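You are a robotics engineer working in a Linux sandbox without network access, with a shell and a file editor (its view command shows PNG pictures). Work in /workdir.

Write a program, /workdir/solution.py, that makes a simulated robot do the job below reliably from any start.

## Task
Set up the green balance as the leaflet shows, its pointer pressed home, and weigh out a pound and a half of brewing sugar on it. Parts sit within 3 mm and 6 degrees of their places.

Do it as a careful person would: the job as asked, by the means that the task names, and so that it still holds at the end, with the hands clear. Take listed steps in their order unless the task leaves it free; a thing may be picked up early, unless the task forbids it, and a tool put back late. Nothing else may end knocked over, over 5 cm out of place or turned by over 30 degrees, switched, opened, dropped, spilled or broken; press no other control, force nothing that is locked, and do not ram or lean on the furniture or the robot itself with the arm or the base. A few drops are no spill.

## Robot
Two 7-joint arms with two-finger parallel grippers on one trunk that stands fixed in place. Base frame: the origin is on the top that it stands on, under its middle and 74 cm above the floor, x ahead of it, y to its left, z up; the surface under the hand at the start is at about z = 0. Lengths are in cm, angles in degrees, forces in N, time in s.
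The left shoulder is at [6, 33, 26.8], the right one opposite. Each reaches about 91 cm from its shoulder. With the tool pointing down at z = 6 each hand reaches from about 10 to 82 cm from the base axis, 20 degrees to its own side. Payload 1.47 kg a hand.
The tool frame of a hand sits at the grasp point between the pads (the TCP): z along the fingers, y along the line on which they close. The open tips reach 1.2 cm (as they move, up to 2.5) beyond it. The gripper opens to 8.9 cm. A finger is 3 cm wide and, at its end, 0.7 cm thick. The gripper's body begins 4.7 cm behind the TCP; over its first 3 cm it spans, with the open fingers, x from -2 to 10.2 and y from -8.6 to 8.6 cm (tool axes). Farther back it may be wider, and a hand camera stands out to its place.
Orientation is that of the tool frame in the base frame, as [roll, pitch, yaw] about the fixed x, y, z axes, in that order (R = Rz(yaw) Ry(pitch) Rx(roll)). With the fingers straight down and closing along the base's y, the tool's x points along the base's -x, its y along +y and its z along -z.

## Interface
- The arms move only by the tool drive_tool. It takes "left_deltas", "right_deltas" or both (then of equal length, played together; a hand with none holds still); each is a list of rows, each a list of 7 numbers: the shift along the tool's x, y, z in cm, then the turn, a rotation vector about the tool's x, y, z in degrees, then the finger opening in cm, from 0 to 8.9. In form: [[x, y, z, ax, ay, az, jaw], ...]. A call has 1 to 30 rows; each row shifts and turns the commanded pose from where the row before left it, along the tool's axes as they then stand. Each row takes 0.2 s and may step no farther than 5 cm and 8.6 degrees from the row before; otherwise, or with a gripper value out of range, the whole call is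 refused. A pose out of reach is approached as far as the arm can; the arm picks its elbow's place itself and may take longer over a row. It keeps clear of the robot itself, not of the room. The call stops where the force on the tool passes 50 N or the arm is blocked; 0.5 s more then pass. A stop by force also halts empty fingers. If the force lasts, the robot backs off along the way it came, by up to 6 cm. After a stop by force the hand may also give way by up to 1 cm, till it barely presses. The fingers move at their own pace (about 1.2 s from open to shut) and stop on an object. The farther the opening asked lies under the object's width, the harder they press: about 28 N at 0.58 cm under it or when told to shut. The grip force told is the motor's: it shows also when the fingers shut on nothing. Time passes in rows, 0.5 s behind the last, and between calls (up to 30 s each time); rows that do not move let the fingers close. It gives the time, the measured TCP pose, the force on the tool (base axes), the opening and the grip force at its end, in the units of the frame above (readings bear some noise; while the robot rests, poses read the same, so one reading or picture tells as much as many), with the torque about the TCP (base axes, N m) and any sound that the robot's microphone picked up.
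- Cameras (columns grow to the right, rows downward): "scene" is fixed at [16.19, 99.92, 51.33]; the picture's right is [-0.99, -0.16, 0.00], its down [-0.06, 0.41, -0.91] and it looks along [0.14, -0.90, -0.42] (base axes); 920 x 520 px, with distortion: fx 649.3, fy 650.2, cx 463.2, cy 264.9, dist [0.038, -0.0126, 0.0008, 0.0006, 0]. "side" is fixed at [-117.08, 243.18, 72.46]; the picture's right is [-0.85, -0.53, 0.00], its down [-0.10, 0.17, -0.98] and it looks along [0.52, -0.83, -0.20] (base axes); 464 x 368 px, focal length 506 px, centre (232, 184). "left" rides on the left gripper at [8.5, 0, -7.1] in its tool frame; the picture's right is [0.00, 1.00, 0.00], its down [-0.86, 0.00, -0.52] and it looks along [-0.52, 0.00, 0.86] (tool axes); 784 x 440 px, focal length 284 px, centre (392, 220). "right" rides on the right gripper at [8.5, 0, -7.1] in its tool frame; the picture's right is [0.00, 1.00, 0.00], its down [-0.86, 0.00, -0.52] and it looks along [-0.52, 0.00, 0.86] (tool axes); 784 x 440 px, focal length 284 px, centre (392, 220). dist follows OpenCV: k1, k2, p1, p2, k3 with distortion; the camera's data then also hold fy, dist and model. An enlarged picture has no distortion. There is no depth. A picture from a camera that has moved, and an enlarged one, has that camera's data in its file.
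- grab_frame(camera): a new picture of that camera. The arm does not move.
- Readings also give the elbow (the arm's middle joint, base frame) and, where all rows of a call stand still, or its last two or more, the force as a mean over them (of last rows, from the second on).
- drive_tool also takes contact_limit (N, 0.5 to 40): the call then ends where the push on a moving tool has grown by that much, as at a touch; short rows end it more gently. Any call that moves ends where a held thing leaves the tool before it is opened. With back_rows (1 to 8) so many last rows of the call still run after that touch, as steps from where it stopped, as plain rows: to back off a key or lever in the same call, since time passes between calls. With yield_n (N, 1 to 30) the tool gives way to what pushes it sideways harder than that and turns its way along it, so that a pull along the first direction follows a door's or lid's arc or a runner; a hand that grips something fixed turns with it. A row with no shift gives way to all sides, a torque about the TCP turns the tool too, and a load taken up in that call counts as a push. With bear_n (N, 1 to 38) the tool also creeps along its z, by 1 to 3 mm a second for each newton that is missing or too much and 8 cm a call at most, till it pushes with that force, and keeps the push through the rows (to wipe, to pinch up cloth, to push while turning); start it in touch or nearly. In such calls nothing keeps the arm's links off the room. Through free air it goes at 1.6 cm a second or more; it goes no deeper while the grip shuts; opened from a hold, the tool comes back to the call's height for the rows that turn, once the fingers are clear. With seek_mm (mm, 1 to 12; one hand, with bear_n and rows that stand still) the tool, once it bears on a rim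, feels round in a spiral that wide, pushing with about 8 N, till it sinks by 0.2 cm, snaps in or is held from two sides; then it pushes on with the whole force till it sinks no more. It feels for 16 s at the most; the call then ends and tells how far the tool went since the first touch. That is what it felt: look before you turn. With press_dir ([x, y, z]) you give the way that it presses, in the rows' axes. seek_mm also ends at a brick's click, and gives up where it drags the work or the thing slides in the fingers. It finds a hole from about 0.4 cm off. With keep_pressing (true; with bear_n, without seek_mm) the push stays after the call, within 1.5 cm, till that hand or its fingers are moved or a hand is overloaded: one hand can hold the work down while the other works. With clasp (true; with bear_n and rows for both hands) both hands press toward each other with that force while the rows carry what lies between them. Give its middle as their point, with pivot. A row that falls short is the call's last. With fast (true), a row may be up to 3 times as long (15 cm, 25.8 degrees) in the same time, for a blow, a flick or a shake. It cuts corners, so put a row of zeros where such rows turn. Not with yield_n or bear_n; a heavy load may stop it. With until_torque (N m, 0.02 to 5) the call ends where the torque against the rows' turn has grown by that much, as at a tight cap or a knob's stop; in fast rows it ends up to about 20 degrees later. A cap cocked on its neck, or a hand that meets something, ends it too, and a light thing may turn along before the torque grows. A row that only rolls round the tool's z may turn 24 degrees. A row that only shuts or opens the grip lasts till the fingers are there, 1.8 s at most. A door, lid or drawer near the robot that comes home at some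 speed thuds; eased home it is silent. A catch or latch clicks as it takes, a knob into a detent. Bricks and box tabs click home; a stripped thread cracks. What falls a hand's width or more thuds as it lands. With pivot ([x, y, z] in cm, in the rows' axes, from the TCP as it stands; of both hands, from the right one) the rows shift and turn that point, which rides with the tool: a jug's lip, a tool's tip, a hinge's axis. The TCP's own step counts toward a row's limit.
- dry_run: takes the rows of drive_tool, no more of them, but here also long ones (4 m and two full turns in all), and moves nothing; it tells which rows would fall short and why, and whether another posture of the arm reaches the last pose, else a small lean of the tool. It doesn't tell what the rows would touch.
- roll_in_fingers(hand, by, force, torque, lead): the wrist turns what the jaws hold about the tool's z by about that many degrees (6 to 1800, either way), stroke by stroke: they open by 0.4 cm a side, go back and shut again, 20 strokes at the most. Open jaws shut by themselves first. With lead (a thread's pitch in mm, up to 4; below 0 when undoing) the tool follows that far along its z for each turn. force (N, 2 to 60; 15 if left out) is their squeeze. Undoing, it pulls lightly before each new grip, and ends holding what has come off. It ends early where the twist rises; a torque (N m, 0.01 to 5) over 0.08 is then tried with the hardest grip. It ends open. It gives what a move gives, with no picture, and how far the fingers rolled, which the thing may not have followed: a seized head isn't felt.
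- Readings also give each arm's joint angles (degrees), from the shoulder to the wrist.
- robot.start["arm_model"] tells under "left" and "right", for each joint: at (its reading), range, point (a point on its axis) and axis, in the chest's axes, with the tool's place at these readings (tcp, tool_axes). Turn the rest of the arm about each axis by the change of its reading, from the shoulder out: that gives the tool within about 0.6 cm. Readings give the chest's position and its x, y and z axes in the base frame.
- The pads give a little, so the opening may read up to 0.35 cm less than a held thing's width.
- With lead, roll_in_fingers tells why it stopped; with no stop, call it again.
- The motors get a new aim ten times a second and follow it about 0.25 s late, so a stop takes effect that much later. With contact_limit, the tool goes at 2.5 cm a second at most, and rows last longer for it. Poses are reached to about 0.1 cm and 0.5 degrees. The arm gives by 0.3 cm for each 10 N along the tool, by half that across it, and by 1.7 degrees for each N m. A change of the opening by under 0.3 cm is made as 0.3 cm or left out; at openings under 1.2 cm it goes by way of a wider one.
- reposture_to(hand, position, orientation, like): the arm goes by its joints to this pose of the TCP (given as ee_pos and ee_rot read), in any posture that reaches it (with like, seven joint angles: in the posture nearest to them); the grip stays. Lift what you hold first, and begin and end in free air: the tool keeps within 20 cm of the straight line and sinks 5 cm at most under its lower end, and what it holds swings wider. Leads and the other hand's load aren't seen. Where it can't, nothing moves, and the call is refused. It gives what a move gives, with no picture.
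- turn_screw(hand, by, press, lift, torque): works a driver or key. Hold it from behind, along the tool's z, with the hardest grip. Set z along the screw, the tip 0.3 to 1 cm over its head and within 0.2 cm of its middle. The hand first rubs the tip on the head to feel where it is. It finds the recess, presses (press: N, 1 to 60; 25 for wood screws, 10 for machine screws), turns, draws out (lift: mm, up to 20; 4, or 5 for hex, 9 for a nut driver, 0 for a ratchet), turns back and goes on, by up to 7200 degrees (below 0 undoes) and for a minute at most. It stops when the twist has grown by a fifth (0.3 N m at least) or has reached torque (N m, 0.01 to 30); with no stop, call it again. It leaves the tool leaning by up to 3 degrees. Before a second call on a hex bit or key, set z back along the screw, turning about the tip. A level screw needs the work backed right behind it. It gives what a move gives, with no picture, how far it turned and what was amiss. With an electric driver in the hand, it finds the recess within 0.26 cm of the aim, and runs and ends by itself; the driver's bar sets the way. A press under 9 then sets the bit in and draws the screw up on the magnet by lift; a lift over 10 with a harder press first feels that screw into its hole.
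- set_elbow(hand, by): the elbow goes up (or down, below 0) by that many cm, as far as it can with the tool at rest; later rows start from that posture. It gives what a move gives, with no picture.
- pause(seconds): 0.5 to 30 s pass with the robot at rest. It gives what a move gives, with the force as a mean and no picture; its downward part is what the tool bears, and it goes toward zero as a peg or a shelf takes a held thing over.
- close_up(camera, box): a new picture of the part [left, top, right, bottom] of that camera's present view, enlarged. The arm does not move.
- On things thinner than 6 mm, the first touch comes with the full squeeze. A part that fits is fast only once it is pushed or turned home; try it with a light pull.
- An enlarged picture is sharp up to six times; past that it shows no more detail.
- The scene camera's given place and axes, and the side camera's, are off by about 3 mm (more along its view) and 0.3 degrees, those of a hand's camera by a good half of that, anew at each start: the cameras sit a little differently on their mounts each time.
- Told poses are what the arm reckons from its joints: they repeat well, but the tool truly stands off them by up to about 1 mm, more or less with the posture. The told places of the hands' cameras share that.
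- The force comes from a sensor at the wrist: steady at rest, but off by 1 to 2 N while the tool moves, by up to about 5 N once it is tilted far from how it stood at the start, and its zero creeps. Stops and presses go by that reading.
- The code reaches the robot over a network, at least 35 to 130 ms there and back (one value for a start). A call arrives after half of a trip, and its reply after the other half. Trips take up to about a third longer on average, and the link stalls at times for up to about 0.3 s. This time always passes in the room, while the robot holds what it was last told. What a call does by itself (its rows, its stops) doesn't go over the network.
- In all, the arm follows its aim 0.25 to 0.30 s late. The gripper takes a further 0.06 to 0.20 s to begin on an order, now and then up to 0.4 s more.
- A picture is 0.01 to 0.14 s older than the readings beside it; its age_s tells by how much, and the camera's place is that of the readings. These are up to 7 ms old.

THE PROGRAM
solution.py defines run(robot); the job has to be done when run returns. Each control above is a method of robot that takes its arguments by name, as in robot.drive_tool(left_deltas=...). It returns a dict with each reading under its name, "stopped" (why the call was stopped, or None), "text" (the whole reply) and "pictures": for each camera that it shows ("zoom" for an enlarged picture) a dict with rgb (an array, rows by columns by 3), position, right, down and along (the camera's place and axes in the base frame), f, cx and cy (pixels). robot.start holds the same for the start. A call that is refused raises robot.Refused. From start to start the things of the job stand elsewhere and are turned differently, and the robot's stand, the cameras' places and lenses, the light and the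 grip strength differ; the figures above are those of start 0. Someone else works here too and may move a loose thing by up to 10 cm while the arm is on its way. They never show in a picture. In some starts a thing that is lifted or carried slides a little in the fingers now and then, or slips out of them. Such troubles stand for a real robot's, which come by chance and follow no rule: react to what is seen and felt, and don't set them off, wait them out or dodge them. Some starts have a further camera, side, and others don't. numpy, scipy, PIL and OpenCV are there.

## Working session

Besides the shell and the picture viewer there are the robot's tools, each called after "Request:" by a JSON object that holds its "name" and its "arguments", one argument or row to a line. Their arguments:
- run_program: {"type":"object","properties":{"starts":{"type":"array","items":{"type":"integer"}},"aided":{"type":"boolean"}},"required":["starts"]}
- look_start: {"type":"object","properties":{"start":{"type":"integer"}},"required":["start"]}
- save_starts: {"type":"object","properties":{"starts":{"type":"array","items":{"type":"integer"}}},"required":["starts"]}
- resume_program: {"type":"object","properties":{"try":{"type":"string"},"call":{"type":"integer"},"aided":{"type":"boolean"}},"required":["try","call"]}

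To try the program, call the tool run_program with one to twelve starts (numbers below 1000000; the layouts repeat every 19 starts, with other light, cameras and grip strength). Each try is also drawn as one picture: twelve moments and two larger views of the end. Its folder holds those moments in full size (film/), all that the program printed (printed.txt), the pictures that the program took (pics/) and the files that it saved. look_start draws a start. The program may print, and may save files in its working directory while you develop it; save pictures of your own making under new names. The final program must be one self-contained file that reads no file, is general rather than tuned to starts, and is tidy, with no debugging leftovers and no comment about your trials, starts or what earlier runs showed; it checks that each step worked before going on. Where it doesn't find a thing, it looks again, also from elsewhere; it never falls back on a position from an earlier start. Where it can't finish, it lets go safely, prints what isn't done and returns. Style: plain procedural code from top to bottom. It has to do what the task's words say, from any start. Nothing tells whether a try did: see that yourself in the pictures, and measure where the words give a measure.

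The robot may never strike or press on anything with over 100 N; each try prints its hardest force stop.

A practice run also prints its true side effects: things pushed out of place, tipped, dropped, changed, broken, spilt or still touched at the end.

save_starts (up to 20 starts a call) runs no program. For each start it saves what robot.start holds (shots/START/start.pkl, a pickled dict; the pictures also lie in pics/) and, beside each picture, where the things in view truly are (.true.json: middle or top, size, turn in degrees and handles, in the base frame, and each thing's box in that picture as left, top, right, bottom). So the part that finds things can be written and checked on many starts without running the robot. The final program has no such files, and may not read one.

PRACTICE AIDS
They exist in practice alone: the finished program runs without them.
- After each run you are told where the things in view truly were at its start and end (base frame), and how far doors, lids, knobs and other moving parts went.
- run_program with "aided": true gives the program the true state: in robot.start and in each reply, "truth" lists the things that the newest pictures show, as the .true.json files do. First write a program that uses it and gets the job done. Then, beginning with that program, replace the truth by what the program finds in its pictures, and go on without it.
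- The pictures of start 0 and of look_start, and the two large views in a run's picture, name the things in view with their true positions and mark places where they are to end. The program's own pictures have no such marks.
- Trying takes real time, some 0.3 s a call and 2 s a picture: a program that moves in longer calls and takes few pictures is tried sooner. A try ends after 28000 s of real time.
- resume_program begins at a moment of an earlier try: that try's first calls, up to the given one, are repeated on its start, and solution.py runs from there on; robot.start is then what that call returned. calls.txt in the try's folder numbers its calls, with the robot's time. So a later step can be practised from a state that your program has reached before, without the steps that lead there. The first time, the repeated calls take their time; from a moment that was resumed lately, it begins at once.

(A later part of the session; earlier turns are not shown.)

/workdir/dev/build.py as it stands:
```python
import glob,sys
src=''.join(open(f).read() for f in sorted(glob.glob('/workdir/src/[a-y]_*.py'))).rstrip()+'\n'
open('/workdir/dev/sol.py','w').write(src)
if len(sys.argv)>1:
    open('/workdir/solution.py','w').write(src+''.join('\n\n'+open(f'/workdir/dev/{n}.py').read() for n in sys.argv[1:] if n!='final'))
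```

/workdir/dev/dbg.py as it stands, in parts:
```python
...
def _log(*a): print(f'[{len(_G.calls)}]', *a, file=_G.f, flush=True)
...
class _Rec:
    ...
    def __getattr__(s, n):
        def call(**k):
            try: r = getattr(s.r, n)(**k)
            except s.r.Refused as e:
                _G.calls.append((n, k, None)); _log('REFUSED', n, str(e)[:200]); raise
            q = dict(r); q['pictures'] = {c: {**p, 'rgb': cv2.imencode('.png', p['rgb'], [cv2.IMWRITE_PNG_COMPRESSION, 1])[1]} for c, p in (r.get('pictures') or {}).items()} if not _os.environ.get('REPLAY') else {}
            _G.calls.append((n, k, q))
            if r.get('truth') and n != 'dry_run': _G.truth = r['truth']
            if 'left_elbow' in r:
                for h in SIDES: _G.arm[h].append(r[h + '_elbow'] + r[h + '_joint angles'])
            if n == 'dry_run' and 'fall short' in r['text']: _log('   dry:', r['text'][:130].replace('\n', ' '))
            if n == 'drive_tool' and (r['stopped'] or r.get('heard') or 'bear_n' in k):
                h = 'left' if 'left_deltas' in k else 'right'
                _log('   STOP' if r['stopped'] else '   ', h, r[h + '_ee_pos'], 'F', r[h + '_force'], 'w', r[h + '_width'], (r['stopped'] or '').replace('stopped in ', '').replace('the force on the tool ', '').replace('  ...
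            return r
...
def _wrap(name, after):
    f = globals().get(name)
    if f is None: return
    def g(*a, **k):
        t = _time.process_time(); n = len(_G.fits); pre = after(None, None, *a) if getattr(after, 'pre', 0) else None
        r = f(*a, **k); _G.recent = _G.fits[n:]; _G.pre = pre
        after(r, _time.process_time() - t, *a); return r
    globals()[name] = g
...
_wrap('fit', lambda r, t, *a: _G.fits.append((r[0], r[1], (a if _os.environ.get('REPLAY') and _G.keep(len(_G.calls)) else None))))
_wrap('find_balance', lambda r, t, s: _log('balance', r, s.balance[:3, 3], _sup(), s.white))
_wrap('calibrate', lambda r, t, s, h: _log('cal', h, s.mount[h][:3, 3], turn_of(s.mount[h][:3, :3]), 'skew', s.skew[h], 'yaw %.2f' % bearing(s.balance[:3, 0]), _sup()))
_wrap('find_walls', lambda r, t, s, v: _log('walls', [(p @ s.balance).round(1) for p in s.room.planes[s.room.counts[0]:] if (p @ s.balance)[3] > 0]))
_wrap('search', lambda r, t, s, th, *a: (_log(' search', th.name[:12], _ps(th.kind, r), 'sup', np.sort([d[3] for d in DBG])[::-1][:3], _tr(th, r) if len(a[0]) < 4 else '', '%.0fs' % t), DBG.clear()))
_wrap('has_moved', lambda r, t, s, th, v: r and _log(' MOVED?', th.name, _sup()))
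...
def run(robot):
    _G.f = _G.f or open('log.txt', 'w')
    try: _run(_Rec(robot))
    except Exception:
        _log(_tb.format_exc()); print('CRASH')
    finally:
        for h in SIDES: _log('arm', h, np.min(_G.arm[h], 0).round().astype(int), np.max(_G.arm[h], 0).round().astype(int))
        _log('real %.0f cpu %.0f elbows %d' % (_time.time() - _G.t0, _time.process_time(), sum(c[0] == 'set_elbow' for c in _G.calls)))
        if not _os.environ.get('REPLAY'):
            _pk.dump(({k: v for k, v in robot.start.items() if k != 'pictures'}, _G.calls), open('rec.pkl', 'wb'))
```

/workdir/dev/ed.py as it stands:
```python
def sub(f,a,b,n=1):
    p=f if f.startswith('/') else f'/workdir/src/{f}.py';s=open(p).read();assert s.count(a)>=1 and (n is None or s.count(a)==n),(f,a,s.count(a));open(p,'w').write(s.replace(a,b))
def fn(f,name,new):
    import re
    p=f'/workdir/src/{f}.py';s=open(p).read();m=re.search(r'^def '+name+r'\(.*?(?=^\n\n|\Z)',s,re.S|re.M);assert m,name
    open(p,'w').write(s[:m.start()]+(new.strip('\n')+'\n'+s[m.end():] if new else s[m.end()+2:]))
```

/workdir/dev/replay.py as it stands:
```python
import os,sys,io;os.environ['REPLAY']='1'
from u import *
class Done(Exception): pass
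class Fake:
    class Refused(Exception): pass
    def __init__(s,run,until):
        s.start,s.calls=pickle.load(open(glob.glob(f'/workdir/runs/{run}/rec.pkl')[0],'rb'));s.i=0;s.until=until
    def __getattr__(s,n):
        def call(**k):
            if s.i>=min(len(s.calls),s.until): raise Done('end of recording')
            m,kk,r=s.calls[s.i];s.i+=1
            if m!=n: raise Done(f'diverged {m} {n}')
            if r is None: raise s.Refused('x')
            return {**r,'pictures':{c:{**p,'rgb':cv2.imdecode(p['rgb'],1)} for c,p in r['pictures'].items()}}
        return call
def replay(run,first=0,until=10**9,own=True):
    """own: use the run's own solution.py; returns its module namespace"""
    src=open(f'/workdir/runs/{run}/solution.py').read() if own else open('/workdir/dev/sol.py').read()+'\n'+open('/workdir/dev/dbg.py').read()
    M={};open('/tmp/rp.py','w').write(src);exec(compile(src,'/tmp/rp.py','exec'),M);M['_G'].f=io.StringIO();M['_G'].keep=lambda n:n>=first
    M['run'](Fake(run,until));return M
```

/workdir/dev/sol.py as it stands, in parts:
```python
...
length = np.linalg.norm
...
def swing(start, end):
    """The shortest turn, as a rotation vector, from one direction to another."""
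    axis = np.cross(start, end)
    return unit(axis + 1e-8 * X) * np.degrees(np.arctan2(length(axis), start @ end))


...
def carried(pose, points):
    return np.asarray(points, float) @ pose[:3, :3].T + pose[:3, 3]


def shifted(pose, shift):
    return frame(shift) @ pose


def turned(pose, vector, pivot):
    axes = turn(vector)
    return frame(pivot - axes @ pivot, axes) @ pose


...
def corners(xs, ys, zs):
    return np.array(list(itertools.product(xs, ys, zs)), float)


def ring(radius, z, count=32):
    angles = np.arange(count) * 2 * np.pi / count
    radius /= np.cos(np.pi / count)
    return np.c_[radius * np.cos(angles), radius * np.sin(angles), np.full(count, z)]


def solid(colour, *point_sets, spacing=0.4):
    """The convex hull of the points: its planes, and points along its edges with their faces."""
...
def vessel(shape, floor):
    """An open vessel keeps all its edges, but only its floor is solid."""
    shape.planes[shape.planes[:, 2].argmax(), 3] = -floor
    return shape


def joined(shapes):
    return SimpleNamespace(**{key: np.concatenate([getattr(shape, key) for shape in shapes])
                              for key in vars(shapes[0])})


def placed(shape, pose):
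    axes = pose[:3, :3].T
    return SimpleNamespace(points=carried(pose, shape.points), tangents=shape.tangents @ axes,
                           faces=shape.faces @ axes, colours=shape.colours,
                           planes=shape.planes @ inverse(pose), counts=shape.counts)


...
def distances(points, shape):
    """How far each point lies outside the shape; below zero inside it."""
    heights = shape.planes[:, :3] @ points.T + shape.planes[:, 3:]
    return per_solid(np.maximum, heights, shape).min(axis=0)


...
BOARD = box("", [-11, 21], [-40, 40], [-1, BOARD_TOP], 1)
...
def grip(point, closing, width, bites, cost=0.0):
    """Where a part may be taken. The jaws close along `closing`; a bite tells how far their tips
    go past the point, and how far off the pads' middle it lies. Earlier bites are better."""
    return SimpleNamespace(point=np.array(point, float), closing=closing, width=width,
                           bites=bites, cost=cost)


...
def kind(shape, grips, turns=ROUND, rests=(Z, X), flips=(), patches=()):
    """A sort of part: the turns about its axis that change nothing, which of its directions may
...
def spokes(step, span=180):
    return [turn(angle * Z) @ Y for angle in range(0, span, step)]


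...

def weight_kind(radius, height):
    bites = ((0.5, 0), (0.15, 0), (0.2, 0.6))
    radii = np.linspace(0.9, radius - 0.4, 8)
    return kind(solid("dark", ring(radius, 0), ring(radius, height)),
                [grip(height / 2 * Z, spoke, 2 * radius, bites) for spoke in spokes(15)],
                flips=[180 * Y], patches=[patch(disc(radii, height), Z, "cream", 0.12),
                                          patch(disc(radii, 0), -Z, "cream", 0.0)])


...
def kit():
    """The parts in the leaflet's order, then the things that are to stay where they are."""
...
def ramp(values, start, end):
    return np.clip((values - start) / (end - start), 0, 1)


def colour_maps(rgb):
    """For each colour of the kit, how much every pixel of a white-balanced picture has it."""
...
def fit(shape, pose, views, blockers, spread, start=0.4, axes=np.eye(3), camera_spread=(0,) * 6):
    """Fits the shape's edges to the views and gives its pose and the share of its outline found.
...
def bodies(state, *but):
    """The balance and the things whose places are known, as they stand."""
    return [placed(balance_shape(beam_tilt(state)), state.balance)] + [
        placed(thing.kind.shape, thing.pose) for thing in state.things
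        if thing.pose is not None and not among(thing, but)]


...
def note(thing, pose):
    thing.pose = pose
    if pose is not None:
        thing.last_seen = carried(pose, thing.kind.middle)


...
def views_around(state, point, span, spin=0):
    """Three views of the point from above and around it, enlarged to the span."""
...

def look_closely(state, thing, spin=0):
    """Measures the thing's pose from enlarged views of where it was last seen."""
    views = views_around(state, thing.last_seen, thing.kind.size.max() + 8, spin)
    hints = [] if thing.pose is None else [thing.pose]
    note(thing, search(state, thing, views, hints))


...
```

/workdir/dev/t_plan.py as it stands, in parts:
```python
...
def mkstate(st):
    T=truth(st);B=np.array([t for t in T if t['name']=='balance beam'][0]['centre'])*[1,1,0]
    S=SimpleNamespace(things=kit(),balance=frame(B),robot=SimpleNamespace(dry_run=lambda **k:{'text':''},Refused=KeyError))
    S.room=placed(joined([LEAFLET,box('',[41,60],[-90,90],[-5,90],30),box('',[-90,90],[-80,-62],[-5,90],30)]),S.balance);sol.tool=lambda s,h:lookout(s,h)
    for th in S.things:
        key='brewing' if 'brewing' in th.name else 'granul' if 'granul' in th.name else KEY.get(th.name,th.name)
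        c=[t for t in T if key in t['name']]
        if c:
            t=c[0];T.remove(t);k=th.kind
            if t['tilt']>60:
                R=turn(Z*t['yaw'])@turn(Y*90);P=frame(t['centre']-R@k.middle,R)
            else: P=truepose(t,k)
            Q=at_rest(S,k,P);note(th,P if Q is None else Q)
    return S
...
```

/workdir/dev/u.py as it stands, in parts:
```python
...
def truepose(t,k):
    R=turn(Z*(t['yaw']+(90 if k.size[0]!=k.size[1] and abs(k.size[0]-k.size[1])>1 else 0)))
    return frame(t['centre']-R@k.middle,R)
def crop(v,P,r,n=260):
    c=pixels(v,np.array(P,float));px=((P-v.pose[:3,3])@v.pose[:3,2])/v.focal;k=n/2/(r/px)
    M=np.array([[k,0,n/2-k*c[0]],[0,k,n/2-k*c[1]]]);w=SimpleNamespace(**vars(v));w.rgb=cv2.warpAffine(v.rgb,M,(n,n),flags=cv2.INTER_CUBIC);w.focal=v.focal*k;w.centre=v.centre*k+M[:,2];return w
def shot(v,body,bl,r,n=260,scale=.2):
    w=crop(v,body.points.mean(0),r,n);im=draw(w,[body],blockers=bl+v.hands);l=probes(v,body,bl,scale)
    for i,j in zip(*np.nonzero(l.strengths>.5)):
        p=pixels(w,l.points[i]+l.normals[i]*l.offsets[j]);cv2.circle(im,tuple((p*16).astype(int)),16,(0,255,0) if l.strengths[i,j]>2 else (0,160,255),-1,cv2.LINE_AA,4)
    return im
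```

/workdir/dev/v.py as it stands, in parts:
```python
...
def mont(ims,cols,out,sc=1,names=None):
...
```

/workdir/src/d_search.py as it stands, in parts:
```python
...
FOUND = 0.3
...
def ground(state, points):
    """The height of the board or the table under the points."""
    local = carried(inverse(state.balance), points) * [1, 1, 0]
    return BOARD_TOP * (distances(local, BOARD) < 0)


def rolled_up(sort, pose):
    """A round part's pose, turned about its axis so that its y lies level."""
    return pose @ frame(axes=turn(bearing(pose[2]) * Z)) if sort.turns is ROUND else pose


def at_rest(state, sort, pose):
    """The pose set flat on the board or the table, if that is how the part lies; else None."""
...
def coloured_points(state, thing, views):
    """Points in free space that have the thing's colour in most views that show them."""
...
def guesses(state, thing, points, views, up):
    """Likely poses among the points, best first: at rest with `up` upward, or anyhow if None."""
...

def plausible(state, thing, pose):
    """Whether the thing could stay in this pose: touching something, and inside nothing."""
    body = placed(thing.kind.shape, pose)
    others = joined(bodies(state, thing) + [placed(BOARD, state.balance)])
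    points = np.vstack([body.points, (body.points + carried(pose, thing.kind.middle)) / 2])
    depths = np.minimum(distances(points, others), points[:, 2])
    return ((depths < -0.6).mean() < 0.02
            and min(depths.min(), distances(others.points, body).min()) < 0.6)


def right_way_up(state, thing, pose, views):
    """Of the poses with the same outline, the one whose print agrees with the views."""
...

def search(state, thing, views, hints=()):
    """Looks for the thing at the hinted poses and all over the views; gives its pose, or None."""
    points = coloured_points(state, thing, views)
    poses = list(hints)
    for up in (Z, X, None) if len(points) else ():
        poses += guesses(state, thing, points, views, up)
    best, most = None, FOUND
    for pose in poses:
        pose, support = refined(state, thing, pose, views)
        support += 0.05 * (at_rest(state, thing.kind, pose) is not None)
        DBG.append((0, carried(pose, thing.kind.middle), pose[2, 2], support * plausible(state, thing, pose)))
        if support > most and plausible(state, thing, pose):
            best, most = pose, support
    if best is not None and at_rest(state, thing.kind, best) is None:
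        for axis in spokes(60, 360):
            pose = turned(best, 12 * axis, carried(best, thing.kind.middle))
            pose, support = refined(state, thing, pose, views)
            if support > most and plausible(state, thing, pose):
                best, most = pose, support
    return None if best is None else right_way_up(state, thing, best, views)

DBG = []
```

```bash
cd /workdir/runs && grep -n -A9 "== press" 011_start49/log.txt | cut -c1-230 | head -14; echo; grep -n "half-pound\|==" 011_start51/log.txt | cut -c1-250 | head -30; echo; grep -h "search" 011_start4*/log.txt 011_start51/log.txt 009*/log.txt | grep err | cut -c1-150 | awk '{$1="";print}' | grep -v "tilt 0 .*true tilt 0" | sort | head -60
```

```text
32:[128] == press True
33-[135]  search weight dish [23.94 29.84  2.36] tilt 18 yaw -48 sup [0.56 0.55 0.55] err [-0.06 -0.26  0.56] true tilt 0 yaw -18.0 3s
34-[137]  plan weight dish 0s left cost 0.7 w 0.6 open 2.8 pick [27.16 32.7   4.95] lean 2@-48 cam 132 place [34.4  12.93 12.24] lean 20@-105 cam 75 goal [30.45 14.84  8.9 ] in [0. 0. 4.] up [0. 0. 4.]
35-[148]    STOP left [27.3, 32.74, 5.06] F [-0.2, -0.1, 0.3] w 2.8 row 12 (left changed by as much as was asked; th  
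36-[149]  pick False 0.42 [ 0.07 -0.09  0.  ] w 2.8 0.1
37-[159]  search weight dish [28.2  36.07  2.22] tilt 16 yaw -54 sup [0.6  0.1  0.01] err [ 0.   -0.13  0.42] true tilt 0 yaw -18.0 2s
38-[161]  plan weight dish 1s left cost 0.6 w 0.6 open 2.8 pick [31.41 38.99  5.06] lean 4@-54 cam 126 place [34.53 13.41 12.63] lean 20@-105 cam 75 goal [30.45 14.84  8.9 ] in [0. 0. 4.] up [0. 0. 4.]
39-[173]  pick False 0.40 [-0.03 -0.32  0.  ] w 2.8 0.0
40-[184]  search weight dish [28.14 36.03  1.73] tilt 0 yaw 117 sup [0.7  0.69 0.62] err [-0.06 -0.17 -0.07] true tilt 0 yaw -18.0 2s
41-[186]  plan weight dish 2s left cost 0.8 w 0.6 open 2.8 pick [31.25 33.03  4.58] lean 20@42 cam -138 place [30.77 10.53 12.63] lean 20@-0 cam 180 goal [30.45 14.84  8.9 ] in [0. 0. 4.] up [0. 0. 4.]

13:[45]  search half-pound w [43.63 44.56  1.9 ] tilt 0 yaw -38 sup [0.82 0.39 0.34]  5s
25:[103] == scale plate True t=266
56:[232] == pointer True t=568
61:[242] == press True
74:[304] == weight dish True t=723
81:[339] == pan True t=794
88:[383] == one-pound weight True t=886
89:[389]  search half-pound w [43.62 44.52  1.9 ] tilt 0 yaw 150 sup [0.78 0.78 0.78] err [0.12 0.22 0.  ] true tilt 0 yaw -41.0 1s
90:[391]  plan half-pound w 0s left cost 0.0 w 4.6 open 6.8 pick [43.62 44.52  3.74] lean 0@-120 cam -30 place [30.62 20.18 13.94] lean 0@-73 cam -75 goal [30.62 20.18 11.1 ] in [0. 0. 4.] up [0. 0. 4.]
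92:[409]  search half-pound w [37.63 44.37  1.9 ] tilt 180 yaw 150 sup [0.72 0.71 0.26] err [0.13 0.17 0.  ] true tilt 0 yaw -41.0 2s
93:[410]  plan half-pound w 0s None
94:[411]  plan half-pound w 0s left cost 0.0 w 4.6 open 6.8 pick [37.63 44.37  3.74] lean 0@-120 cam -30 place [37.63 44.37 23.74] lean 0@-120 cam -30 goal [37.63 44.37 22.9 ] in [0. 0. 4.] up [0. 0. 4.]
95:[411]  plan half-pound w 0s None
96:[411]  plan half-pound w 0s None
97:[411]  plan half-pound w 0s None
98:[412]  plan half-pound w 0s left cost 3.2 w 4.6 open 6.8 pick [38.71 43.74  3.73] lean 50@-30 cam 150 place [42.39 44.2   4.46] lean 40@0 cam -0 goal [41.55 44.2   3.21] in [0. 0. 4.] up [0. 0. 4.]
99:[413]  plan half-pound w 1s left cost 5.5 w 4.6 open 6.8 pick [38.66 44.49  4.27] lean 61@172 cam 24 place [31.4 19.4 14. ] lean 30@-45 cam -45 goal [30.62 20.18 11.1 ] in [0. 0. 4.] up [0. 0. 4.]
103:[446]  search half-pound w [40.4  44.42  3.21] tilt 90 yaw -180 sup [0.8  0.8  0.21] err [0.1  0.22 0.11] true tilt 90 yaw 90.0 2s
106:[450]  plan half-pound w 1s left cost 5.6 w 4.6 open 6.8 pick [38.51 44.69  4.27] lean 61@172 cam 24 place [31.68 19.9  14.  ] lean 30@-15 cam -15 goal [30.62 20.18 11.1 ] in [0. 0. 4.] up [0. 0. 4.]
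111:[482] == half-pound weight True t=1094
118:[525] == first pack of brewing sugar True t=1183
125:[558] == second pack of brewing sugar True t=1248
132:[592] == third pack of brewing sugar True t=1316

 search first pack o [ 40.69 -43.25 5.9 ] tilt 2 yaw 105 sup [0.77 0.73 0.68] err [ 0.19 -0.25 -0. ] true tilt 0 yaw 104.0 2s
 search half-pound w [37.63 44.37 1.9 ] tilt 180 yaw 150 sup [0.72 0.71 0.26] err [0.13 0.17 0. ] true tilt 0 yaw -41.0 2s
 search half-pound w [40.4 44.42 3.21] tilt 90 yaw -180 sup [0.8 0.8 0.21] err [0.1 0.22 0.11] true tilt 90 yaw 90.0 2s
 search pan [ 30.45 -16.69 2.61] tilt 8 yaw 180 sup [0.63 0.61 0.61] err [-0.05 -0.19 0.21] true tilt 0 yaw -90.0 3s
 search pan [ 30.6 -16.69 2.4 ] tilt 180 yaw 180 sup [0.69 0.68 0.68] err [ 0.1 -0.19 0. ] true tilt 0 yaw -90.0 3s
 search pan [ 30.64 -11.38 2.7 ] tilt 8 yaw 180 sup [0.68 0.67 0.67] err [0.14 0.12 0.3 ] true tilt 0 yaw -90.0 5s
 search pan [ 30.68 -16.65 2.64] tilt 2 yaw -0 sup [0.71 0.66 0.66] err [ 0.18 -0.15 0.24] true tilt 0 yaw -90.0 4s
 search pan [ 30.7 -16.63 2.61] tilt 179 yaw 180 sup [0.69 0.69 0.62] err [ 0.2 -0.13 0.21] true tilt 0 yaw -90.0 3s
 search pointer [ 41.99 -30.95 1.63] tilt 90 yaw 130 sup [0.89 0.36 0. ] err [0.29 0.25 0.03] true tilt 89 yaw -139.0 1s
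 search pointer [ 42. -30.96 1.63] tilt 90 yaw 130 sup [0.9 0.9 0.28] err [0.3 0.24 0.03] true tilt 89 yaw -139.0 1s
 search pointer [ 42. -30.97 1.63] tilt 90 yaw 130 sup [0.91 0.9 0.3 ] err [0.3 0.23 0.03] true tilt 89 yaw -139.0 1s
 search pointer [ 58.39 -39.24 0.73] tilt 90 yaw -180 sup [0.87 0.87 0.25] err [-0.01 -0.24 0.03] true tilt 89 yaw 88.0 1s
 search pointer [ 58.67 -23.74 0.73] tilt 90 yaw 179 sup [0.78 0.78 0.27] err [0.17 0.16 0.03] true tilt 90 yaw 90.0 1s
 search pointer [31.19 -6.4 10.75] tilt 30 yaw 123 sup [0.78 0. 0. ] err [-0.11 -0.3 0.05] true tilt 31 yaw 179.0 1s
 search pointer [31.22 -6.38 10.69] tilt 31 yaw 124 sup [0.82 0.82 0. ] err [-0.08 -0.28 -0.01] true tilt 31 yaw 179.0 2s
 search pointer [39.26 14.71 1.63] tilt 90 yaw 94 sup [0.89 0.89 0.29] err [-0.04 -0.19 0.03] true tilt 89 yaw -175.0 1s
 search pointer [39.34 -5.53 1.63] tilt 90 yaw -135 sup [0.87 0.87 0.32] err [ 0.04 -0.23 0.03] true tilt 89 yaw 133.0 2s
 search pointer [39.41 14.79 1.63] tilt 90 yaw 94 sup [0.89 0.89 0.33] err [ 0.11 -0.11 0.03] true tilt 89 yaw -175.0 1s
 search pointer [39.66 -4.99 1.63] tilt 90 yaw -135 sup [0.85 0.84 0.84] err [0.26 0.31 0.03] true tilt 89 yaw 134.0 1s
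 search pointer [47.49 -5.2 1.63] tilt 90 yaw 67 sup [0.86 0.86 0.27] err [ 0.09 -0.2 0.03] true tilt 89 yaw 159.0 1s
 search pointer [50.16 3.15 1.63] tilt 90 yaw -135 sup [0.84 0.84 0.31] err [ 0.26 0.15 -0.07] true tilt 87 yaw 127.0 2s
 search pointer [50.2 3.22 1.63] tilt 90 yaw -132 sup [0.85 0.85 0.35] err [ 0.2 0.12 -0.07] true tilt 87 yaw 129.0 1s
 search pointer [50.33 3.2 1.63] tilt 90 yaw -133 sup [0.85 0.85 0.34] err [0.23 0.2 0.03] true tilt 90 yaw 137.0 1s
 search pointer [50.37 8.79 1.63] tilt 90 yaw -45 sup [0.86 0.86 0.43] err [ 0.27 -0.11 0.03] true tilt 89 yaw -137.0 1s
 search pointer [50.38 8.79 1.63] tilt 90 yaw -45 sup [0.86 0.86 0.43] err [ 0.28 -0.11 0.03] true tilt 89 yaw -137.0 1s
 search pointer [56.74 36.84 0.73] tilt 90 yaw 180 sup [0.88 0.88 0.26] err [ 0.34 -0.06 0.03] true tilt 89 yaw 88.0 1s
 search scale plate [33.48 -4.71 10.63] tilt 175 yaw -0 sup [0.73 0.5 0.26] err [ 0.18 0.29 -0.77] true tilt 90 yaw -175.0 1s
 search scale plate [33.57 -4.72 10.65] tilt 176 yaw -0 sup [0.74 0.73 0.21] err [ 0.27 0.28 -0.75] true tilt 90 yaw -160.0 2s
 search scale plate [33.58 -4.71 10.36] tilt 175 yaw -180 sup [0.8 0.79 0.22] err [ 0.18 0.29 -0.94] true tilt 180 yaw -90.0 2s
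 search scale plate [33.61 -4.74 10.49] tilt 176 yaw -0 sup [0.79 0.79 0.23] err [ 0.31 0.26 -0.81] true tilt 180 yaw -90.0 1s
 search scale plate [33.61 -4.93 10.68] tilt 93 yaw -90 sup [0.72 0.7 0.3 ] err [ 0.31 0.07 -0.72] true tilt 90 yaw -160.0 2s
 search scale plate [33.62 -4.72 10.39] tilt 176 yaw -0 sup [0.78 0.75 0.39] err [ 0.32 0.28 -0.91] true tilt 180 yaw -90.0 1s
 search scale plate [33.62 -4.78 11.41] tilt 1 yaw -0 sup [0.83 0.79 0.22] err [0.32 0.22 0.11] true tilt 180 yaw -90.0 2s
 search scale plate [33.74 4.98 9.59] tilt 3 yaw -0 sup [0.75 0.74 0.16] err [ 0.44 -0.02 -1.81] true tilt 90 yaw 179.0 1s
 search scale plate [45.43 2.21 3.67] tilt 2 yaw -0 sup [0.73 0.73 0.71] err [-0.07 -0.29 -0.13] true tilt 0 yaw -90.0 1s
 search scale plate [45.49 12.32 3.82] tilt 1 yaw -0 sup [0.86 0.86 0.85] err [-0.01 -0.18 0.02] true tilt 0 yaw -90.0 2s
 search scale plate [45.63 12.37 3.68] tilt 179 yaw 0 sup [0.84 0.84 0.82] err [ 0.13 -0.13 -0.12] true tilt 0 yaw -90.0 2s
 search scale plate [45.65 17.71 3.65] tilt 1 yaw -180 sup [0.87 0.86 0.82] err [ 0.15 0.21 -0.15] true tilt 0 yaw -90.0 2s
 search scale plate [45.65 7.35 3.79] tilt 1 yaw -0 sup [0.86 0.86 0.86] err [ 0.15 -0.15 -0.01] true tilt 0 yaw -90.0 2s
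 search scale plate [45.68 12.37 3.81] tilt 90 yaw -90 sup [0.86 0.85 0.3 ] err [ 0.18 -0.13 0.01] true tilt 0 yaw -90.0 1s
 search scale plate [45.8 2.75 3.92] tilt 89 yaw -90 sup [0.65 0.65 0.64] err [0.3 0.25 0.12] true tilt 0 yaw -90.0 2s
 search scale plate [45.81 12.4 3.78] tilt 90 yaw -90 sup [0.88 0.88 0.87] err [ 0.31 -0.1 -0.02] true tilt 0 yaw -90.0 3s
 search second pack [ 40.63 -43.18 6.03] tilt 2 yaw -76 sup [0.75 0.74 0.68] err [ 0.13 -0.18 0.13] true tilt 0 yaw 104.0 2s
 search second pack [ 46.66 -11.12 7.22] tilt 1 yaw 59 sup [0.69 0.67 0.13] err [0.16 0.18 0.42] true tilt 0 yaw 149.0 3s
 search weight dish [22.1 26.99 2.02] tilt 16 yaw 117 sup [0.53 0.19 0.09] err [ 0.1 -0.01 0.22] true tilt 0 yaw 101.0 2s
 search weight dish [23.94 29.84 2.36] tilt 18 yaw -48 sup [0.56 0.55 0.55] err [-0.06 -0.26 0.56] true tilt 0 yaw -18.0 3s
 search weight dish [26.26 40.02 1.91] tilt 1 yaw 2 sup [0.84 0.82 0.33] err [0.16 0.22 0.11] true tilt 0 yaw -81.0 1s
 search weight dish [28.2 36.07 2.22] tilt 16 yaw -54 sup [0.6 0.1 0.01] err [ 0. -0.13 0.42] true tilt 0 yaw -18.0 2s
 search weight dish [44.72 29.37 1.94] tilt 179 yaw 7 sup [0.66 0.66 0.66] err [0.32 0.27 0.14] true tilt 0 yaw -158.0 2s
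 search weight dish [44.72 29.37 1.95] tilt 178 yaw 129 sup [0.69 0.68 0.67] err [0.32 0.27 0.15] true tilt 0 yaw -158.0 3s
 search weight dish [44.8 29.4 1.99] tilt 178 yaw -167 sup [0.69 0.68 0.67] err [0.3 0.3 0.19] true tilt 0 yaw -170.0 1s
 search weight dish [44.95 29.26 1.98] tilt 178 yaw 150 sup [0.7 0.7 0.68] err [0.25 0.26 0.18] true tilt 0 yaw -172.0 2s
 search weight dish [44.96 29.26 1.97] tilt 178 yaw 161 sup [0.71 0.7 0.7 ] err [0.26 0.26 0.17] true tilt 0 yaw -172.0 1s
 search weight dish [44.96 29.26 1.97] tilt 178 yaw 165 sup [0.7 0.69 0.68] err [0.26 0.26 0.17] true tilt 0 yaw -172.0 2s
 search weight dish [44.96 29.26 1.99] tilt 178 yaw 177 sup [0.69 0.67 0.66] err [0.26 0.26 0.19] true tilt 0 yaw -172.0 2s
 search weight dish [44.97 29.27 1.97] tilt 177 yaw 157 sup [0.7 0.7 0.7] err [0.27 0.27 0.17] true tilt 0 yaw -172.0 2s
```

```bash
cd /workdir/dev && cat > harvest.py <<'E'
# replays a run with its own code and stores the arguments of every search
import sys,copy
from replay import *
def harvest(run):
    src=open(f'/workdir/runs/{run}/solution.py').read()
    M={};exec(compile(src,'/tmp/rp.py','exec'),M);G=M['_G'];G.f=io.StringIO();G.keep=lambda n:False
    out=[];s0=M['search'];cache={}
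    def pack(v):
        if id(v) not in cache: cache[id(v)]=(v,cv2.imencode('.png',np.clip(v.rgb*100,0,65535).astype(np.uint16)//25*25)[1])
        return dict(pose=v.pose,told=v.told,focal=v.focal,centre=v.centre,hands=v.hands,rgb=cache[id(v)][1])
    def search(state,th,views,hints=()):
        e=dict(run=run,call=len(G.calls),name=th.name,balance=state.balance,room=state.room,things=[(t.pose,t.seated) for t in state.things],views=[pack(v) for v in views],hints=list(hints),truth=G.truth)
        e['res']=r=s0(state,th,views,hints);out.append(e);return r
    M['search']=search;M['run'](Fake(run,10**9));pickle.dump(out,open(f'/workdir/dev/h_{run}.pkl','wb'));print(run,len(out),G.f.getvalue().split('\n')[-5][:100])
if __name__=='__main__':
    for r in sys.argv[1:]: harvest(r)
E
(python harvest.py 011_start49 011_start43 009_start23 > h1.txt 2>&1 &) ; python harvest.py 011_start51 011_start44 009_start25; cat h1.txt; ls -la h_*
```

```text
Still running in the background as job /tmp/bash_jobs.1000/39f950e980d5 (pid 3553).
```

```bash
cat /tmp/bash_jobs.1000/39f950e980d5/std*
```

```text
bash: line 185:  3558 Killed                     python harvest.py 011_start51 011_start44 009_start25
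-rw-r--r-- 1 agent agent 41636891 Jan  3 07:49 h_011_start43.pkl
-rw-r--r-- 1 agent agent 47766337 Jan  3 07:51 h_011_start44.pkl
-rw-r--r-- 1 agent agent 45272247 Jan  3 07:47 h_011_start49.pkl
-rw-r--r-- 1 agent agent 68382765 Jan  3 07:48 h_011_start51.pkl
```

```bash
pgrep -af harvest.py; free -m; cd /workdir/dev && cat > hs.py <<'E'
from u import *
import pickle
def load(run): return pickle.load(open(f'/workdir/dev/h_{run}.pkl','rb'))
def unpack(e):
    S=SimpleNamespace(things=kit(),balance=e['balance'],room=e['room'],random=np.random.default_rng(0))
    for t,(p,s) in zip(S.things,e['things']): note(t,p);t.seated=s
    V=[]
    for d in e['views']:
        v=SimpleNamespace(**d);v.rgb=cv2.imdecode(d['rgb'],-1).astype(np.float32)/100;v.maps=colour_maps(v.rgb);V.append(v)
    return S,[t for t in S.things if t.name==e['name']][0],V
KEY={'pan':'brass pan','weight dish':'dish'}
def tr(e,th,P=None):
    key='brewing' if 'brewing' in th.name else 'granul' if 'granul' in th.name else KEY.get(th.name,th.name)
    c=[t for t in e['truth'] if key in t['name']]
    return c and min(c,key=lambda t:0 if P is None else length(t['centre']-carried(P,th.kind.middle)))
E
cat > t1.py <<'E'
from hs import *
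ims=[]
for e in load('011_start49'):
    if e['name']=='weight dish' and len(e['views'])==3:
        S,th,V=unpack(e);t=tr(e,th);P=truepose(t,th.kind);bl=bodies(S,th)
        Q,s=fit(th.kind.shape,P,V,bl,(1,1,0,0,0,20));F,s2=fit(th.kind.shape,P,V,bl,(1,1,.3,5,5,20));print(e['call'],s,s2,length(swing(F[:3,2],Z)))
        for v in V: ims.append(shot(v,placed(th.kind.shape,e['res']),bl,6.5,260))
        for v in V[:2]:
            w=crop(v,P[:3,3],6.5);ims.append((colour_maps(w.rgb)['brass'][...,None]*[255,255,255]).astype(np.uint8))
mont(ims,5)
E
python t1.py; cat v.py | head -20
```

```text
               total        used        free      shared  buff/cache   available
Mem:            3984        1913        2129          13         130        2070
Swap:              0           0           0
135 0.5313973960240835 0.5640438269848315 15.14023854545725
159 0.5255631342444543 0.6004528982510126 15.584409848942238
184 0.6645759170282154 0.6632025568086385 0.5438842649924697
import pickle,cv2,numpy as np,glob
def load(run):
    return {e['name']:e for e in pickle.load(open(glob.glob(f'/workdir/runs/{run}*/log.pkl')[0],'rb'))}
def mont(ims,cols,out,sc=1,names=None):
    ims=[cv2.resize(np.ascontiguousarray(i),None,fx=sc,fy=sc,interpolation=cv2.INTER_AREA if sc<1 else cv2.INTER_CUBIC) for i in ims]
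    ims=[np.dstack([i]*3) if i.ndim==2 else i for i in ims]
    H=max(i.shape[0] for i in ims);W=max(i.shape[1] for i in ims)
    M=np.zeros((-(-len(ims)//cols)*H,cols*W,3),np.uint8)
    for k,i in enumerate(ims):
        if names: cv2.putText(i,str(names[k]),(3,12),0,.45,(255,255,0),1)
        M[k//cols*H:k//cols*H+i.shape[0],k%cols*W:k%cols*W+i.shape[1]]=i
    cv2.imwrite('/workdir/pics/'+out,M[...,::-1])
def gam(i,g=.7): return (255*(i/255.)**g).astype(np.uint8)/workdir/dev/sol.py:356: RuntimeWarning: invalid value encountered in log
  red, green, blue = np.log(rgb + 8).transpose(2, 0, 1)
/workdir/dev/t1.py:9: RuntimeWarning: invalid value encountered in cast
  w=crop(v,P[:3,3],6.5);ims.append((colour_maps(w.rgb)['brass'][...,None]*[255,255,255]).astype(np.uint8))
Traceback (most recent call last):
  File "/workdir/dev/t1.py", line 10, in <module>
    mont(ims,5)
    ~~~~^^^^^^^
TypeError: mont() missing 1 required positional argument: 'out'
```

```bash
kill 3557; cd /workdir/dev && sed -i "s/mont(ims,5)/mont(ims,5,'m1.png')/" t1.py && python t1.py 2>/dev/null
```

```text
135 0.5313973960240835 0.5640438269848315 15.14023854545725
159 0.5255631342444543 0.6004528982510126 15.584409848942238
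184 0.6645759170282154 0.6632025568086385 0.5438842649924697
```

View /workdir/pics/m1.png

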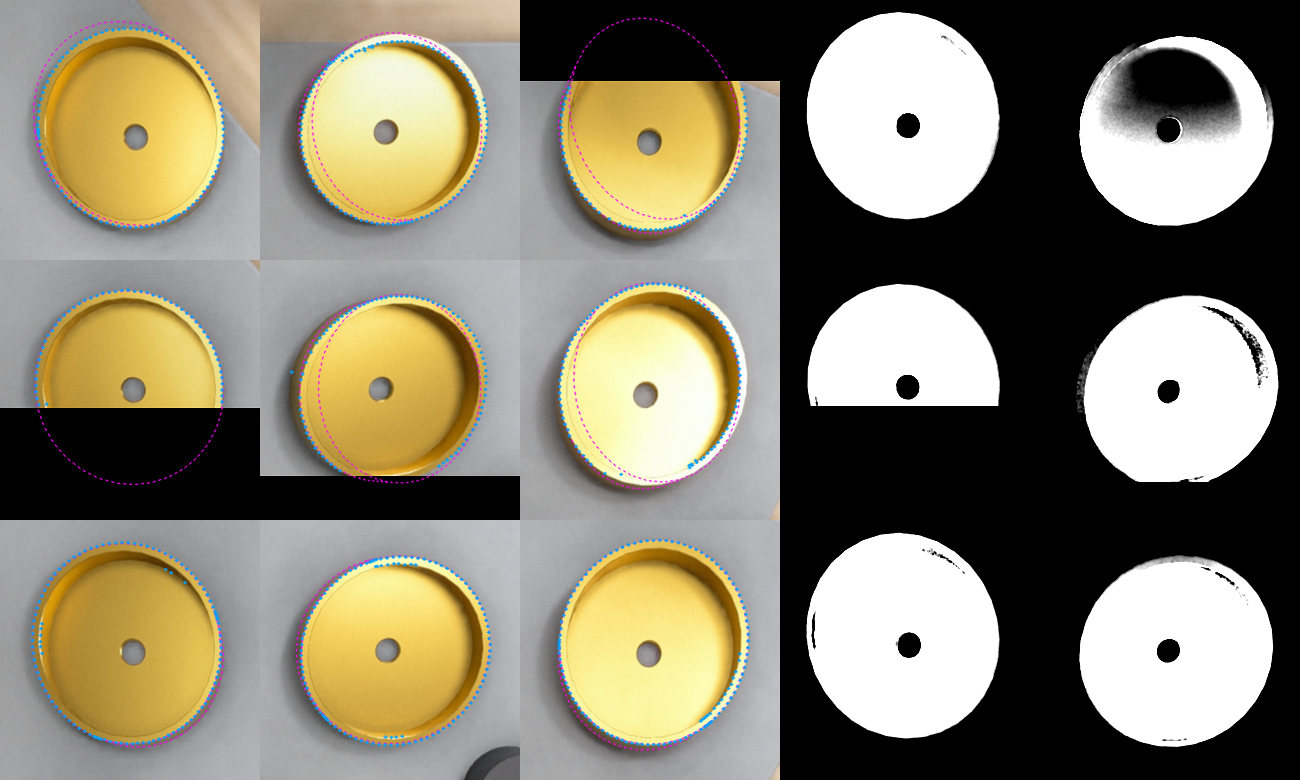

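```bash
cd /workdir/dev && cat > e3.py <<'E'
from ed import *
fn('d_search','at_rest','''
def laid_flat(state, sort, pose):
    """The nearest pose in which the part lies flat on the board or the table."""
    pose, middle = rolled_up(sort, pose), carried(pose, sort.middle)
    up = max([*sort.rests, *-np.array(sort.rests)], key=lambda up: pose[2, :3] @ up)
    level = turned(pose, swing(pose[:3, :3] @ up, Z), middle)
    drop = carried(level, sort.shape.points)[:, 2].min() - ground(state, middle[None])[0]
    return shifted(level, -drop * Z)


def footing(state, thing, pose):
    """How well the thing could stay in the pose: 1 where it is held up on all sides, less where it
    would tip, and 0 in mid-air or inside another thing."""
    body, middle = placed(thing.kind.shape, pose), carried(pose, thing.kind.middle)
    others = joined(bodies(state, thing) + [placed(BOARD, state.balance)])
    points = np.vstack([body.points, (body.points + middle) / 2])
    depths = np.minimum(distances(points, others), points[:, 2])
    contacts = np.vstack([points[depths < 0.5], others.points[distances(others.points, body) < 0.5]])
    if not len(contacts) or (depths < -0.6).mean() > 0.02:
        return 0.0
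    overhang = ((contacts - middle) @ np.transpose(spokes(30, 360))).min(axis=0).max()
    return 1 - 0.3 * ramp(overhang, 0, 1)
''')
fn('d_search','refined','''
def refined(state, thing, pose, views):
    """Fits the thing to the views, once freely and once lying flat; gives both poses with scores."""
    sort, blockers = thing.kind, bodies(state, thing)
    free, support = fit(sort.shape, pose, views, blockers, (1, 1, 0.3, 5, 5, 20))
    flat, backing = fit(sort.shape, laid_flat(state, sort, free), views, blockers, (1, 1, 0, 0, 0, 20))
    return [SimpleNamespace(pose=pose, flat=pose is flat, score=score * footing(state, thing, pose))
            for pose, score in ((rolled_up(sort, free), support), (flat, 1.15 * backing))]
''')
fn('d_search','plausible','')
fn('d_search','search','''
def search(state, thing, views, hints=()):
    """Looks for the thing at the hinted poses and all over the views; gives its pose, or None."""
    points = coloured_points(state, thing, views)
    poses = list(hints)
    for up in (Z, X, None) if len(points) else ():
        poses += guesses(state, thing, points, views, up)
    fits = [result for pose in poses for result in refined(state, thing, pose, views)]
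    best = max(fits, key=lambda result: result.score, default=None)
    if best is None or best.score < FOUND:
        return None
    for axis in () if best.flat else spokes(60, 360):
        pose = turned(best.pose, 12 * axis, carried(best.pose, thing.kind.middle))
        fits += refined(state, thing, pose, views)
    return right_way_up(state, thing, max(fits, key=lambda result: result.score).pose, views)
''')
s=open('/workdir/src/d_search.py').read().replace('DBG = []','').rstrip()+'\n\n\n';open('/workdir/src/d_search.py','w').write(s)
fn('f_look','look_closely','''
def look_closely(state, thing, spin):
    """Measures the thing's pose from enlarged views that have it in their middle."""
    for _ in range(2):
        aim = thing.last_seen
        views = views_around(state, aim, thing.kind.size.max() + 8, spin)
        note(thing, search(state, thing, views, [thing.pose]))
        if length(thing.last_seen - aim) < 3:
            break
''')
fn('b_things','weight_kind','''
def weight_kind(radius, height):
    bites = ((0.5, 0), (0.15, 0), (0.2, 0.6))
    return kind(solid("dark", ring(radius, 0), ring(radius, height)),
                [grip(height / 2 * Z, spoke, 2 * radius, bites) for spoke in spokes(15)],
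                flips=[180 * Y])
''')
D='/workdir/dev/dbg.py'
sub(D,"_wrap('find_balance'","DBG = []\n_wrap('refined', lambda r, t, *a: DBG.extend(r))\n_wrap('find_balance'")
sub(D,"np.sort([d[3] for d in DBG])[::-1][:3]","np.array([max([d.score for d in DBG if d.flat == f], default=0) for f in (True, False)])")
sub(D,"            if n == 'dry_run' and","            if n == 'reposture_to' and (r['stopped'] or r.get('heard')): _log('   RSTOP', k['hand'], r[k['hand'] + '_ee_pos'], r['stopped'], r.get('heard'))\n            if n == 'dry_run' and")
sub(D,"_log('REFUSED', n, str(e)[:200])","_log('REFUSED', n, k.get('hand'), np.array(k.get('position', 0)), str(e)[:200])")
sub(D,"elbows %d","repostures %d");sub(D,"c[0] == 'set_elbow'","c[0] == 'reposture_to'")
sub('/workdir/dev/t_plan.py',"Q=at_rest(S,k,P);note(th,P if Q is None else Q)","note(th,laid_flat(S,k,P))")
E
python e3.py; cat > t_hs.py <<'E'
from hs import *
L=[];r0=sol.refined
def rf(*a):
    r=r0(*a);L.extend(r);return r
sol.refined=rf
for run in sys.argv[1:]:
  for e in load(run):
    S,th,V=unpack(e);L.clear();P=search(S,th,V,e['hints']);t=tr(e,th,P)
    sc=np.array([max([d.score for d in L if d.flat == f], default=0) for f in (True, False)])
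    tilt=None if P is None else length(swing(P[:3,2],Z))
    d=None if P is None or e['res'] is None else length(carried(P,th.kind.middle)-carried(e['res'],th.kind.middle))
    if d is None or d>.15 or sc[0]<sc[1]+.03 or sc.max()<.55: print(run,e['call'],len(V),th.name[:10],sc,'tilt',tilt and round(tilt),t and t['tilt'],'d',d and round(d,2),flush=True)
E
timeout 550 python t_hs.py 011_start49 011_start43 & timeout 550 python t_hs.py 011_start44 011_start51; wait
```

```text
011_start44 46 6 pan [0.48 0.5 ] tilt 6 0 d 0.0
011_start44 46 6 second pac [0.61 0.59] tilt 0 0 d 0.01
011_start49 46 6 scale plat [0.28 0.79] tilt 2 0 d 0.04
011_start44 46 6 scale plat [0.32 0.54] tilt 1 0 d 0.01
011_start49 53 3 scale plat [0.17 0.86] tilt 1 0 d 0.01
011_start44 53 3 scale plat [0.17 0.74] tilt 1 0 d 0.02
011_start49 135 3 weight dis [0.58 0.56] tilt 0 0 d 0.64
011_start49 159 3 weight dis [0.59 0.61] tilt 16 0 d 0.01
011_start44 179 3 pointer [0.   0.64] tilt 30 31 d 0.02
011_start44 187 3 pointer [0.   0.66] tilt 30 31 d 0.01
011_start49 220 3 pan [0.65 0.63] tilt 0 0 d 0.22
011_start43 46 6 first pack [0.62 0.61] tilt 0 0 d 0.08
011_start51 45 6 pan [0.51 0.51] tilt 0 0 d 0.0
011_start51 45 6 one-pound  [0.66 0.22] tilt 0 0 d None
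011_start43 46 6 scale plat [0.29 0.78] tilt 2 0 d 0.02
011_start43 53 3 scale plat [0.16 0.86] tilt 1 0 d 0.01
011_start43 147 3 weight dis [0.61 0.51] tilt 0 0 d 0.3
011_start51 45 6 scale plat [0.25 0.67] tilt 1 0 d 0.01
011_start51 68 3 scale plat [0.18 0.87] tilt 1 0 d 0.0
011_start51 270 3 weight dis [0.88 0.8 ] tilt 0 0 d 0.18
011_start51 312 3 pan [0.62 0.71] tilt 8 0 d 0.01
011_start51 531 3 second pac [0.72 0.69] tilt 0 0 d 0.42
```

```bash
cd /workdir/dev && cat > t1.py <<'E'
from hs import *
ims=[]
for run in ('011_start51','011_start49','011_start44'):
  for e in load(run):
    if e['name']=='pan' and len(e['views'])==3:
        S,th,V=unpack(e);t=tr(e,th);P=truepose(t,th.kind);bl=bodies(S,th)
        Q,s=fit(th.kind.shape,P,V,bl,(1,1,0,0,0,20));F,s2=fit(th.kind.shape,P,V,bl,(1,1,.3,5,5,20));print(e['call'],s,s2,length(swing(F[:3,2],Z)),(Q-P)[:3,3])
        for v in V: ims.append(shot(v,placed(th.kind.shape,Q),bl,11.5,400))
        break
mont(ims,3,'m1.png')
E
python t1.py 2>/dev/null
```

```text
312 0.5407368609744282 0.6716456891010811 2.6148843368906927 [0.15 0.19 0.  ]
220 0.5675897329026581 0.6352254701584856 4.250864489137099 [-0.08 -0.14  0.  ]
276 0.550607355855492 0.5701255754647815 2.3609992581283628 [-0.1  -0.23  0.  ]
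```

View /workdir/pics/m1.png

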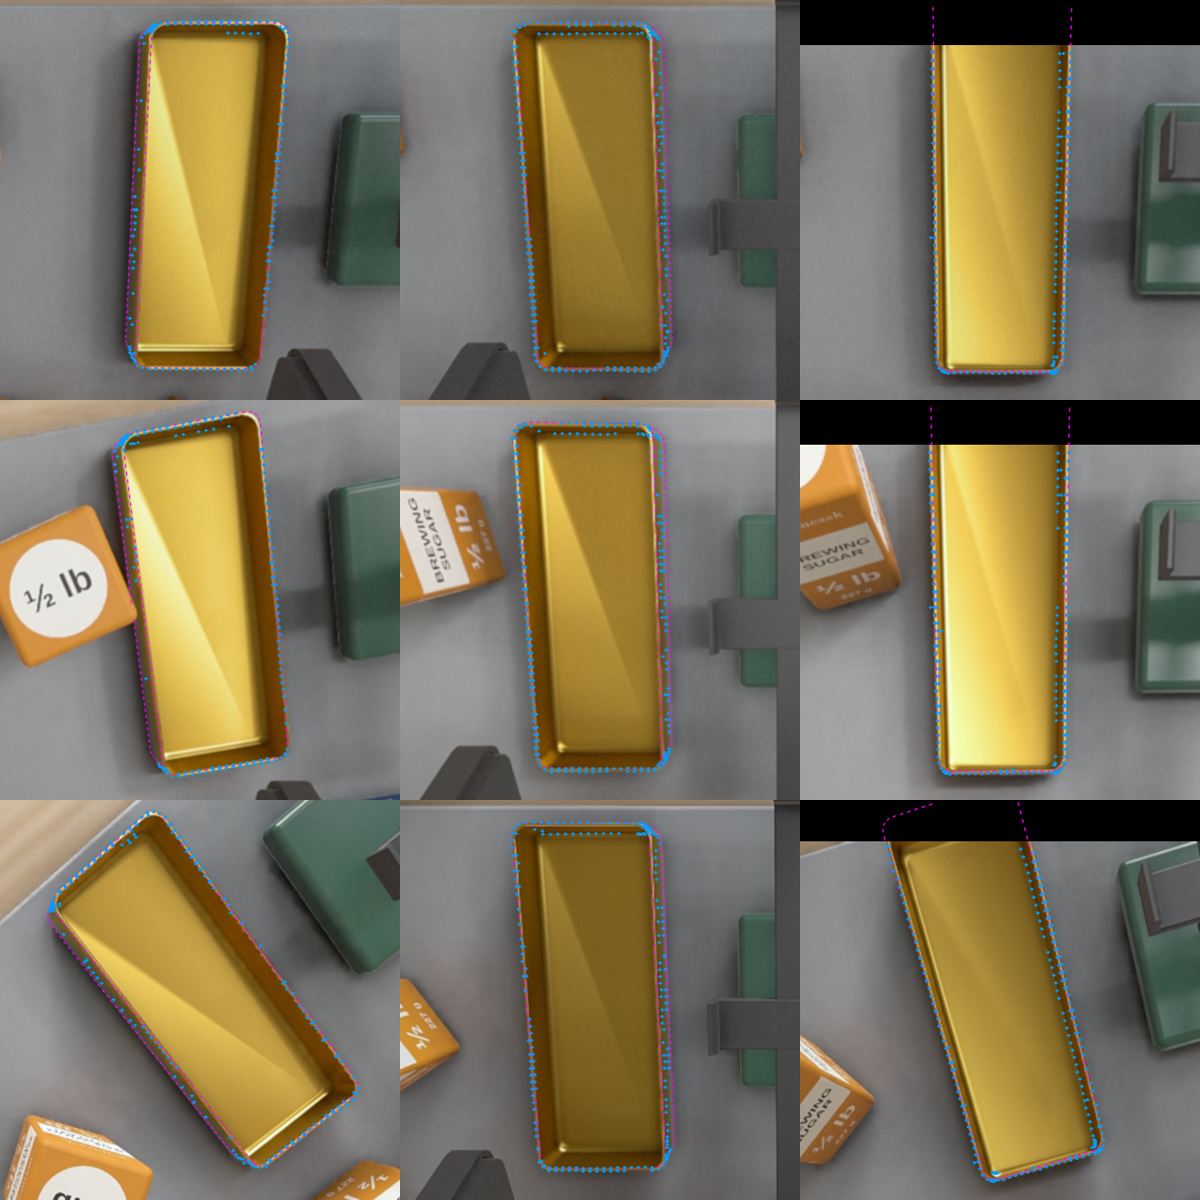

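```bash
cd /workdir/dev && cat > t1.py <<'E'
from hs import *
E=[]
for run in ('011_start51','011_start49','011_start44','011_start43'):
  E+=[e for e in load(run) if e['name'] in('pan','weight dish') and len(e['views'])==3]
for e in E:
    S,th,V=unpack(e);t=tr(e,th);P=truepose(t,th.kind);bl=bodies(S,th);o=[]
    for h in (0.01,.5,.9,1.3):
        if th.name=='pan': sh=vessel(solid("brass",*[ring(r, z, 12) + corner for r,z in ((.6-.4*h,0),(.6,h),(.6,3)) for corner in corners([-9, 9], [-3, 3], [0])]),.4)
        else: sh=vessel(solid("brass", ring(4.55-.4*h, 0.0),ring(4.55,h*.7), ring(4.58, 1.7)), 0.4)
        Q,s=fit(sh,P,V,bl,(1,1,0,0,0,20));F,s2=fit(sh,P,V,bl,(1,1,.3,5,5,20));o.append('%.2f %.2f %4.1f %.2f'%(s,s2,length(swing(F[:3,2],Z)),(F-P)[2,3]))
    print(th.name[:3],' | '.join(o))
E
python t1.py 2>/dev/null
```

```text
wei 0.67 0.68  0.2 0.04 | 0.70 0.71  0.2 0.04 | 0.75 0.76  0.1 0.05 | 0.82 0.85  0.1 0.06
wei 0.80 0.80  0.5 0.03 | 0.79 0.80  0.9 0.01 | 0.79 0.80  0.9 0.02 | 0.82 0.82  0.3 0.04
wei 0.62 0.63  0.3 0.06 | 0.65 0.68  0.5 0.03 | 0.68 0.70  0.1 0.05 | 0.72 0.76  0.0 0.07
pan 0.54 0.67  2.7 0.25 | 0.60 0.74  2.2 0.26 | 0.66 0.77  1.6 0.24 | 0.69 0.76  1.6 0.22
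wei 0.53 0.56 18.2 0.32 | 0.57 0.63 10.9 0.59 | 0.62 0.69  7.5 0.27 | 0.70 0.76  4.2 0.14
wei 0.52 0.60 15.8 0.46 | 0.54 0.62 12.8 0.20 | 0.55 0.65  6.3 0.20 | 0.57 0.68  4.4 0.14
wei 0.66 0.66  0.6 -0.01 | 0.70 0.69  0.4 -0.01 | 0.75 0.75  0.4 0.00 | 0.84 0.85  0.7 0.02
pan 0.56 0.64  4.3 0.17 | 0.63 0.66  2.3 0.18 | 0.67 0.71  1.1 0.20 | 0.66 0.69  2.1 0.17
wei 0.73 0.72  0.3 0.02 | 0.74 0.70  5.2 0.21 | 0.75 0.78  5.7 0.25 | 0.77 0.86  3.9 0.18
pan 0.55 0.58  2.5 0.19 | 0.62 0.65  1.2 0.19 | 0.64 0.66  0.8 0.15 | 0.64 0.66  0.3 0.15
wei 0.55 0.61 15.7 0.08 | 0.59 0.62 12.4 -0.06 | 0.63 0.61 11.5 0.03 | 0.68 0.72  4.8 0.14
pan 0.62 0.64  3.5 0.06 | 0.68 0.65  2.1 0.04 | 0.67 0.65  2.5 0.02 | 0.69 0.72  3.9 -0.13
pan 0.65 0.64  2.1 -0.10 | 0.65 0.66  2.1 -0.11 | 0.68 0.67  1.7 -0.09 | 0.69 0.70  1.9 -0.06
```

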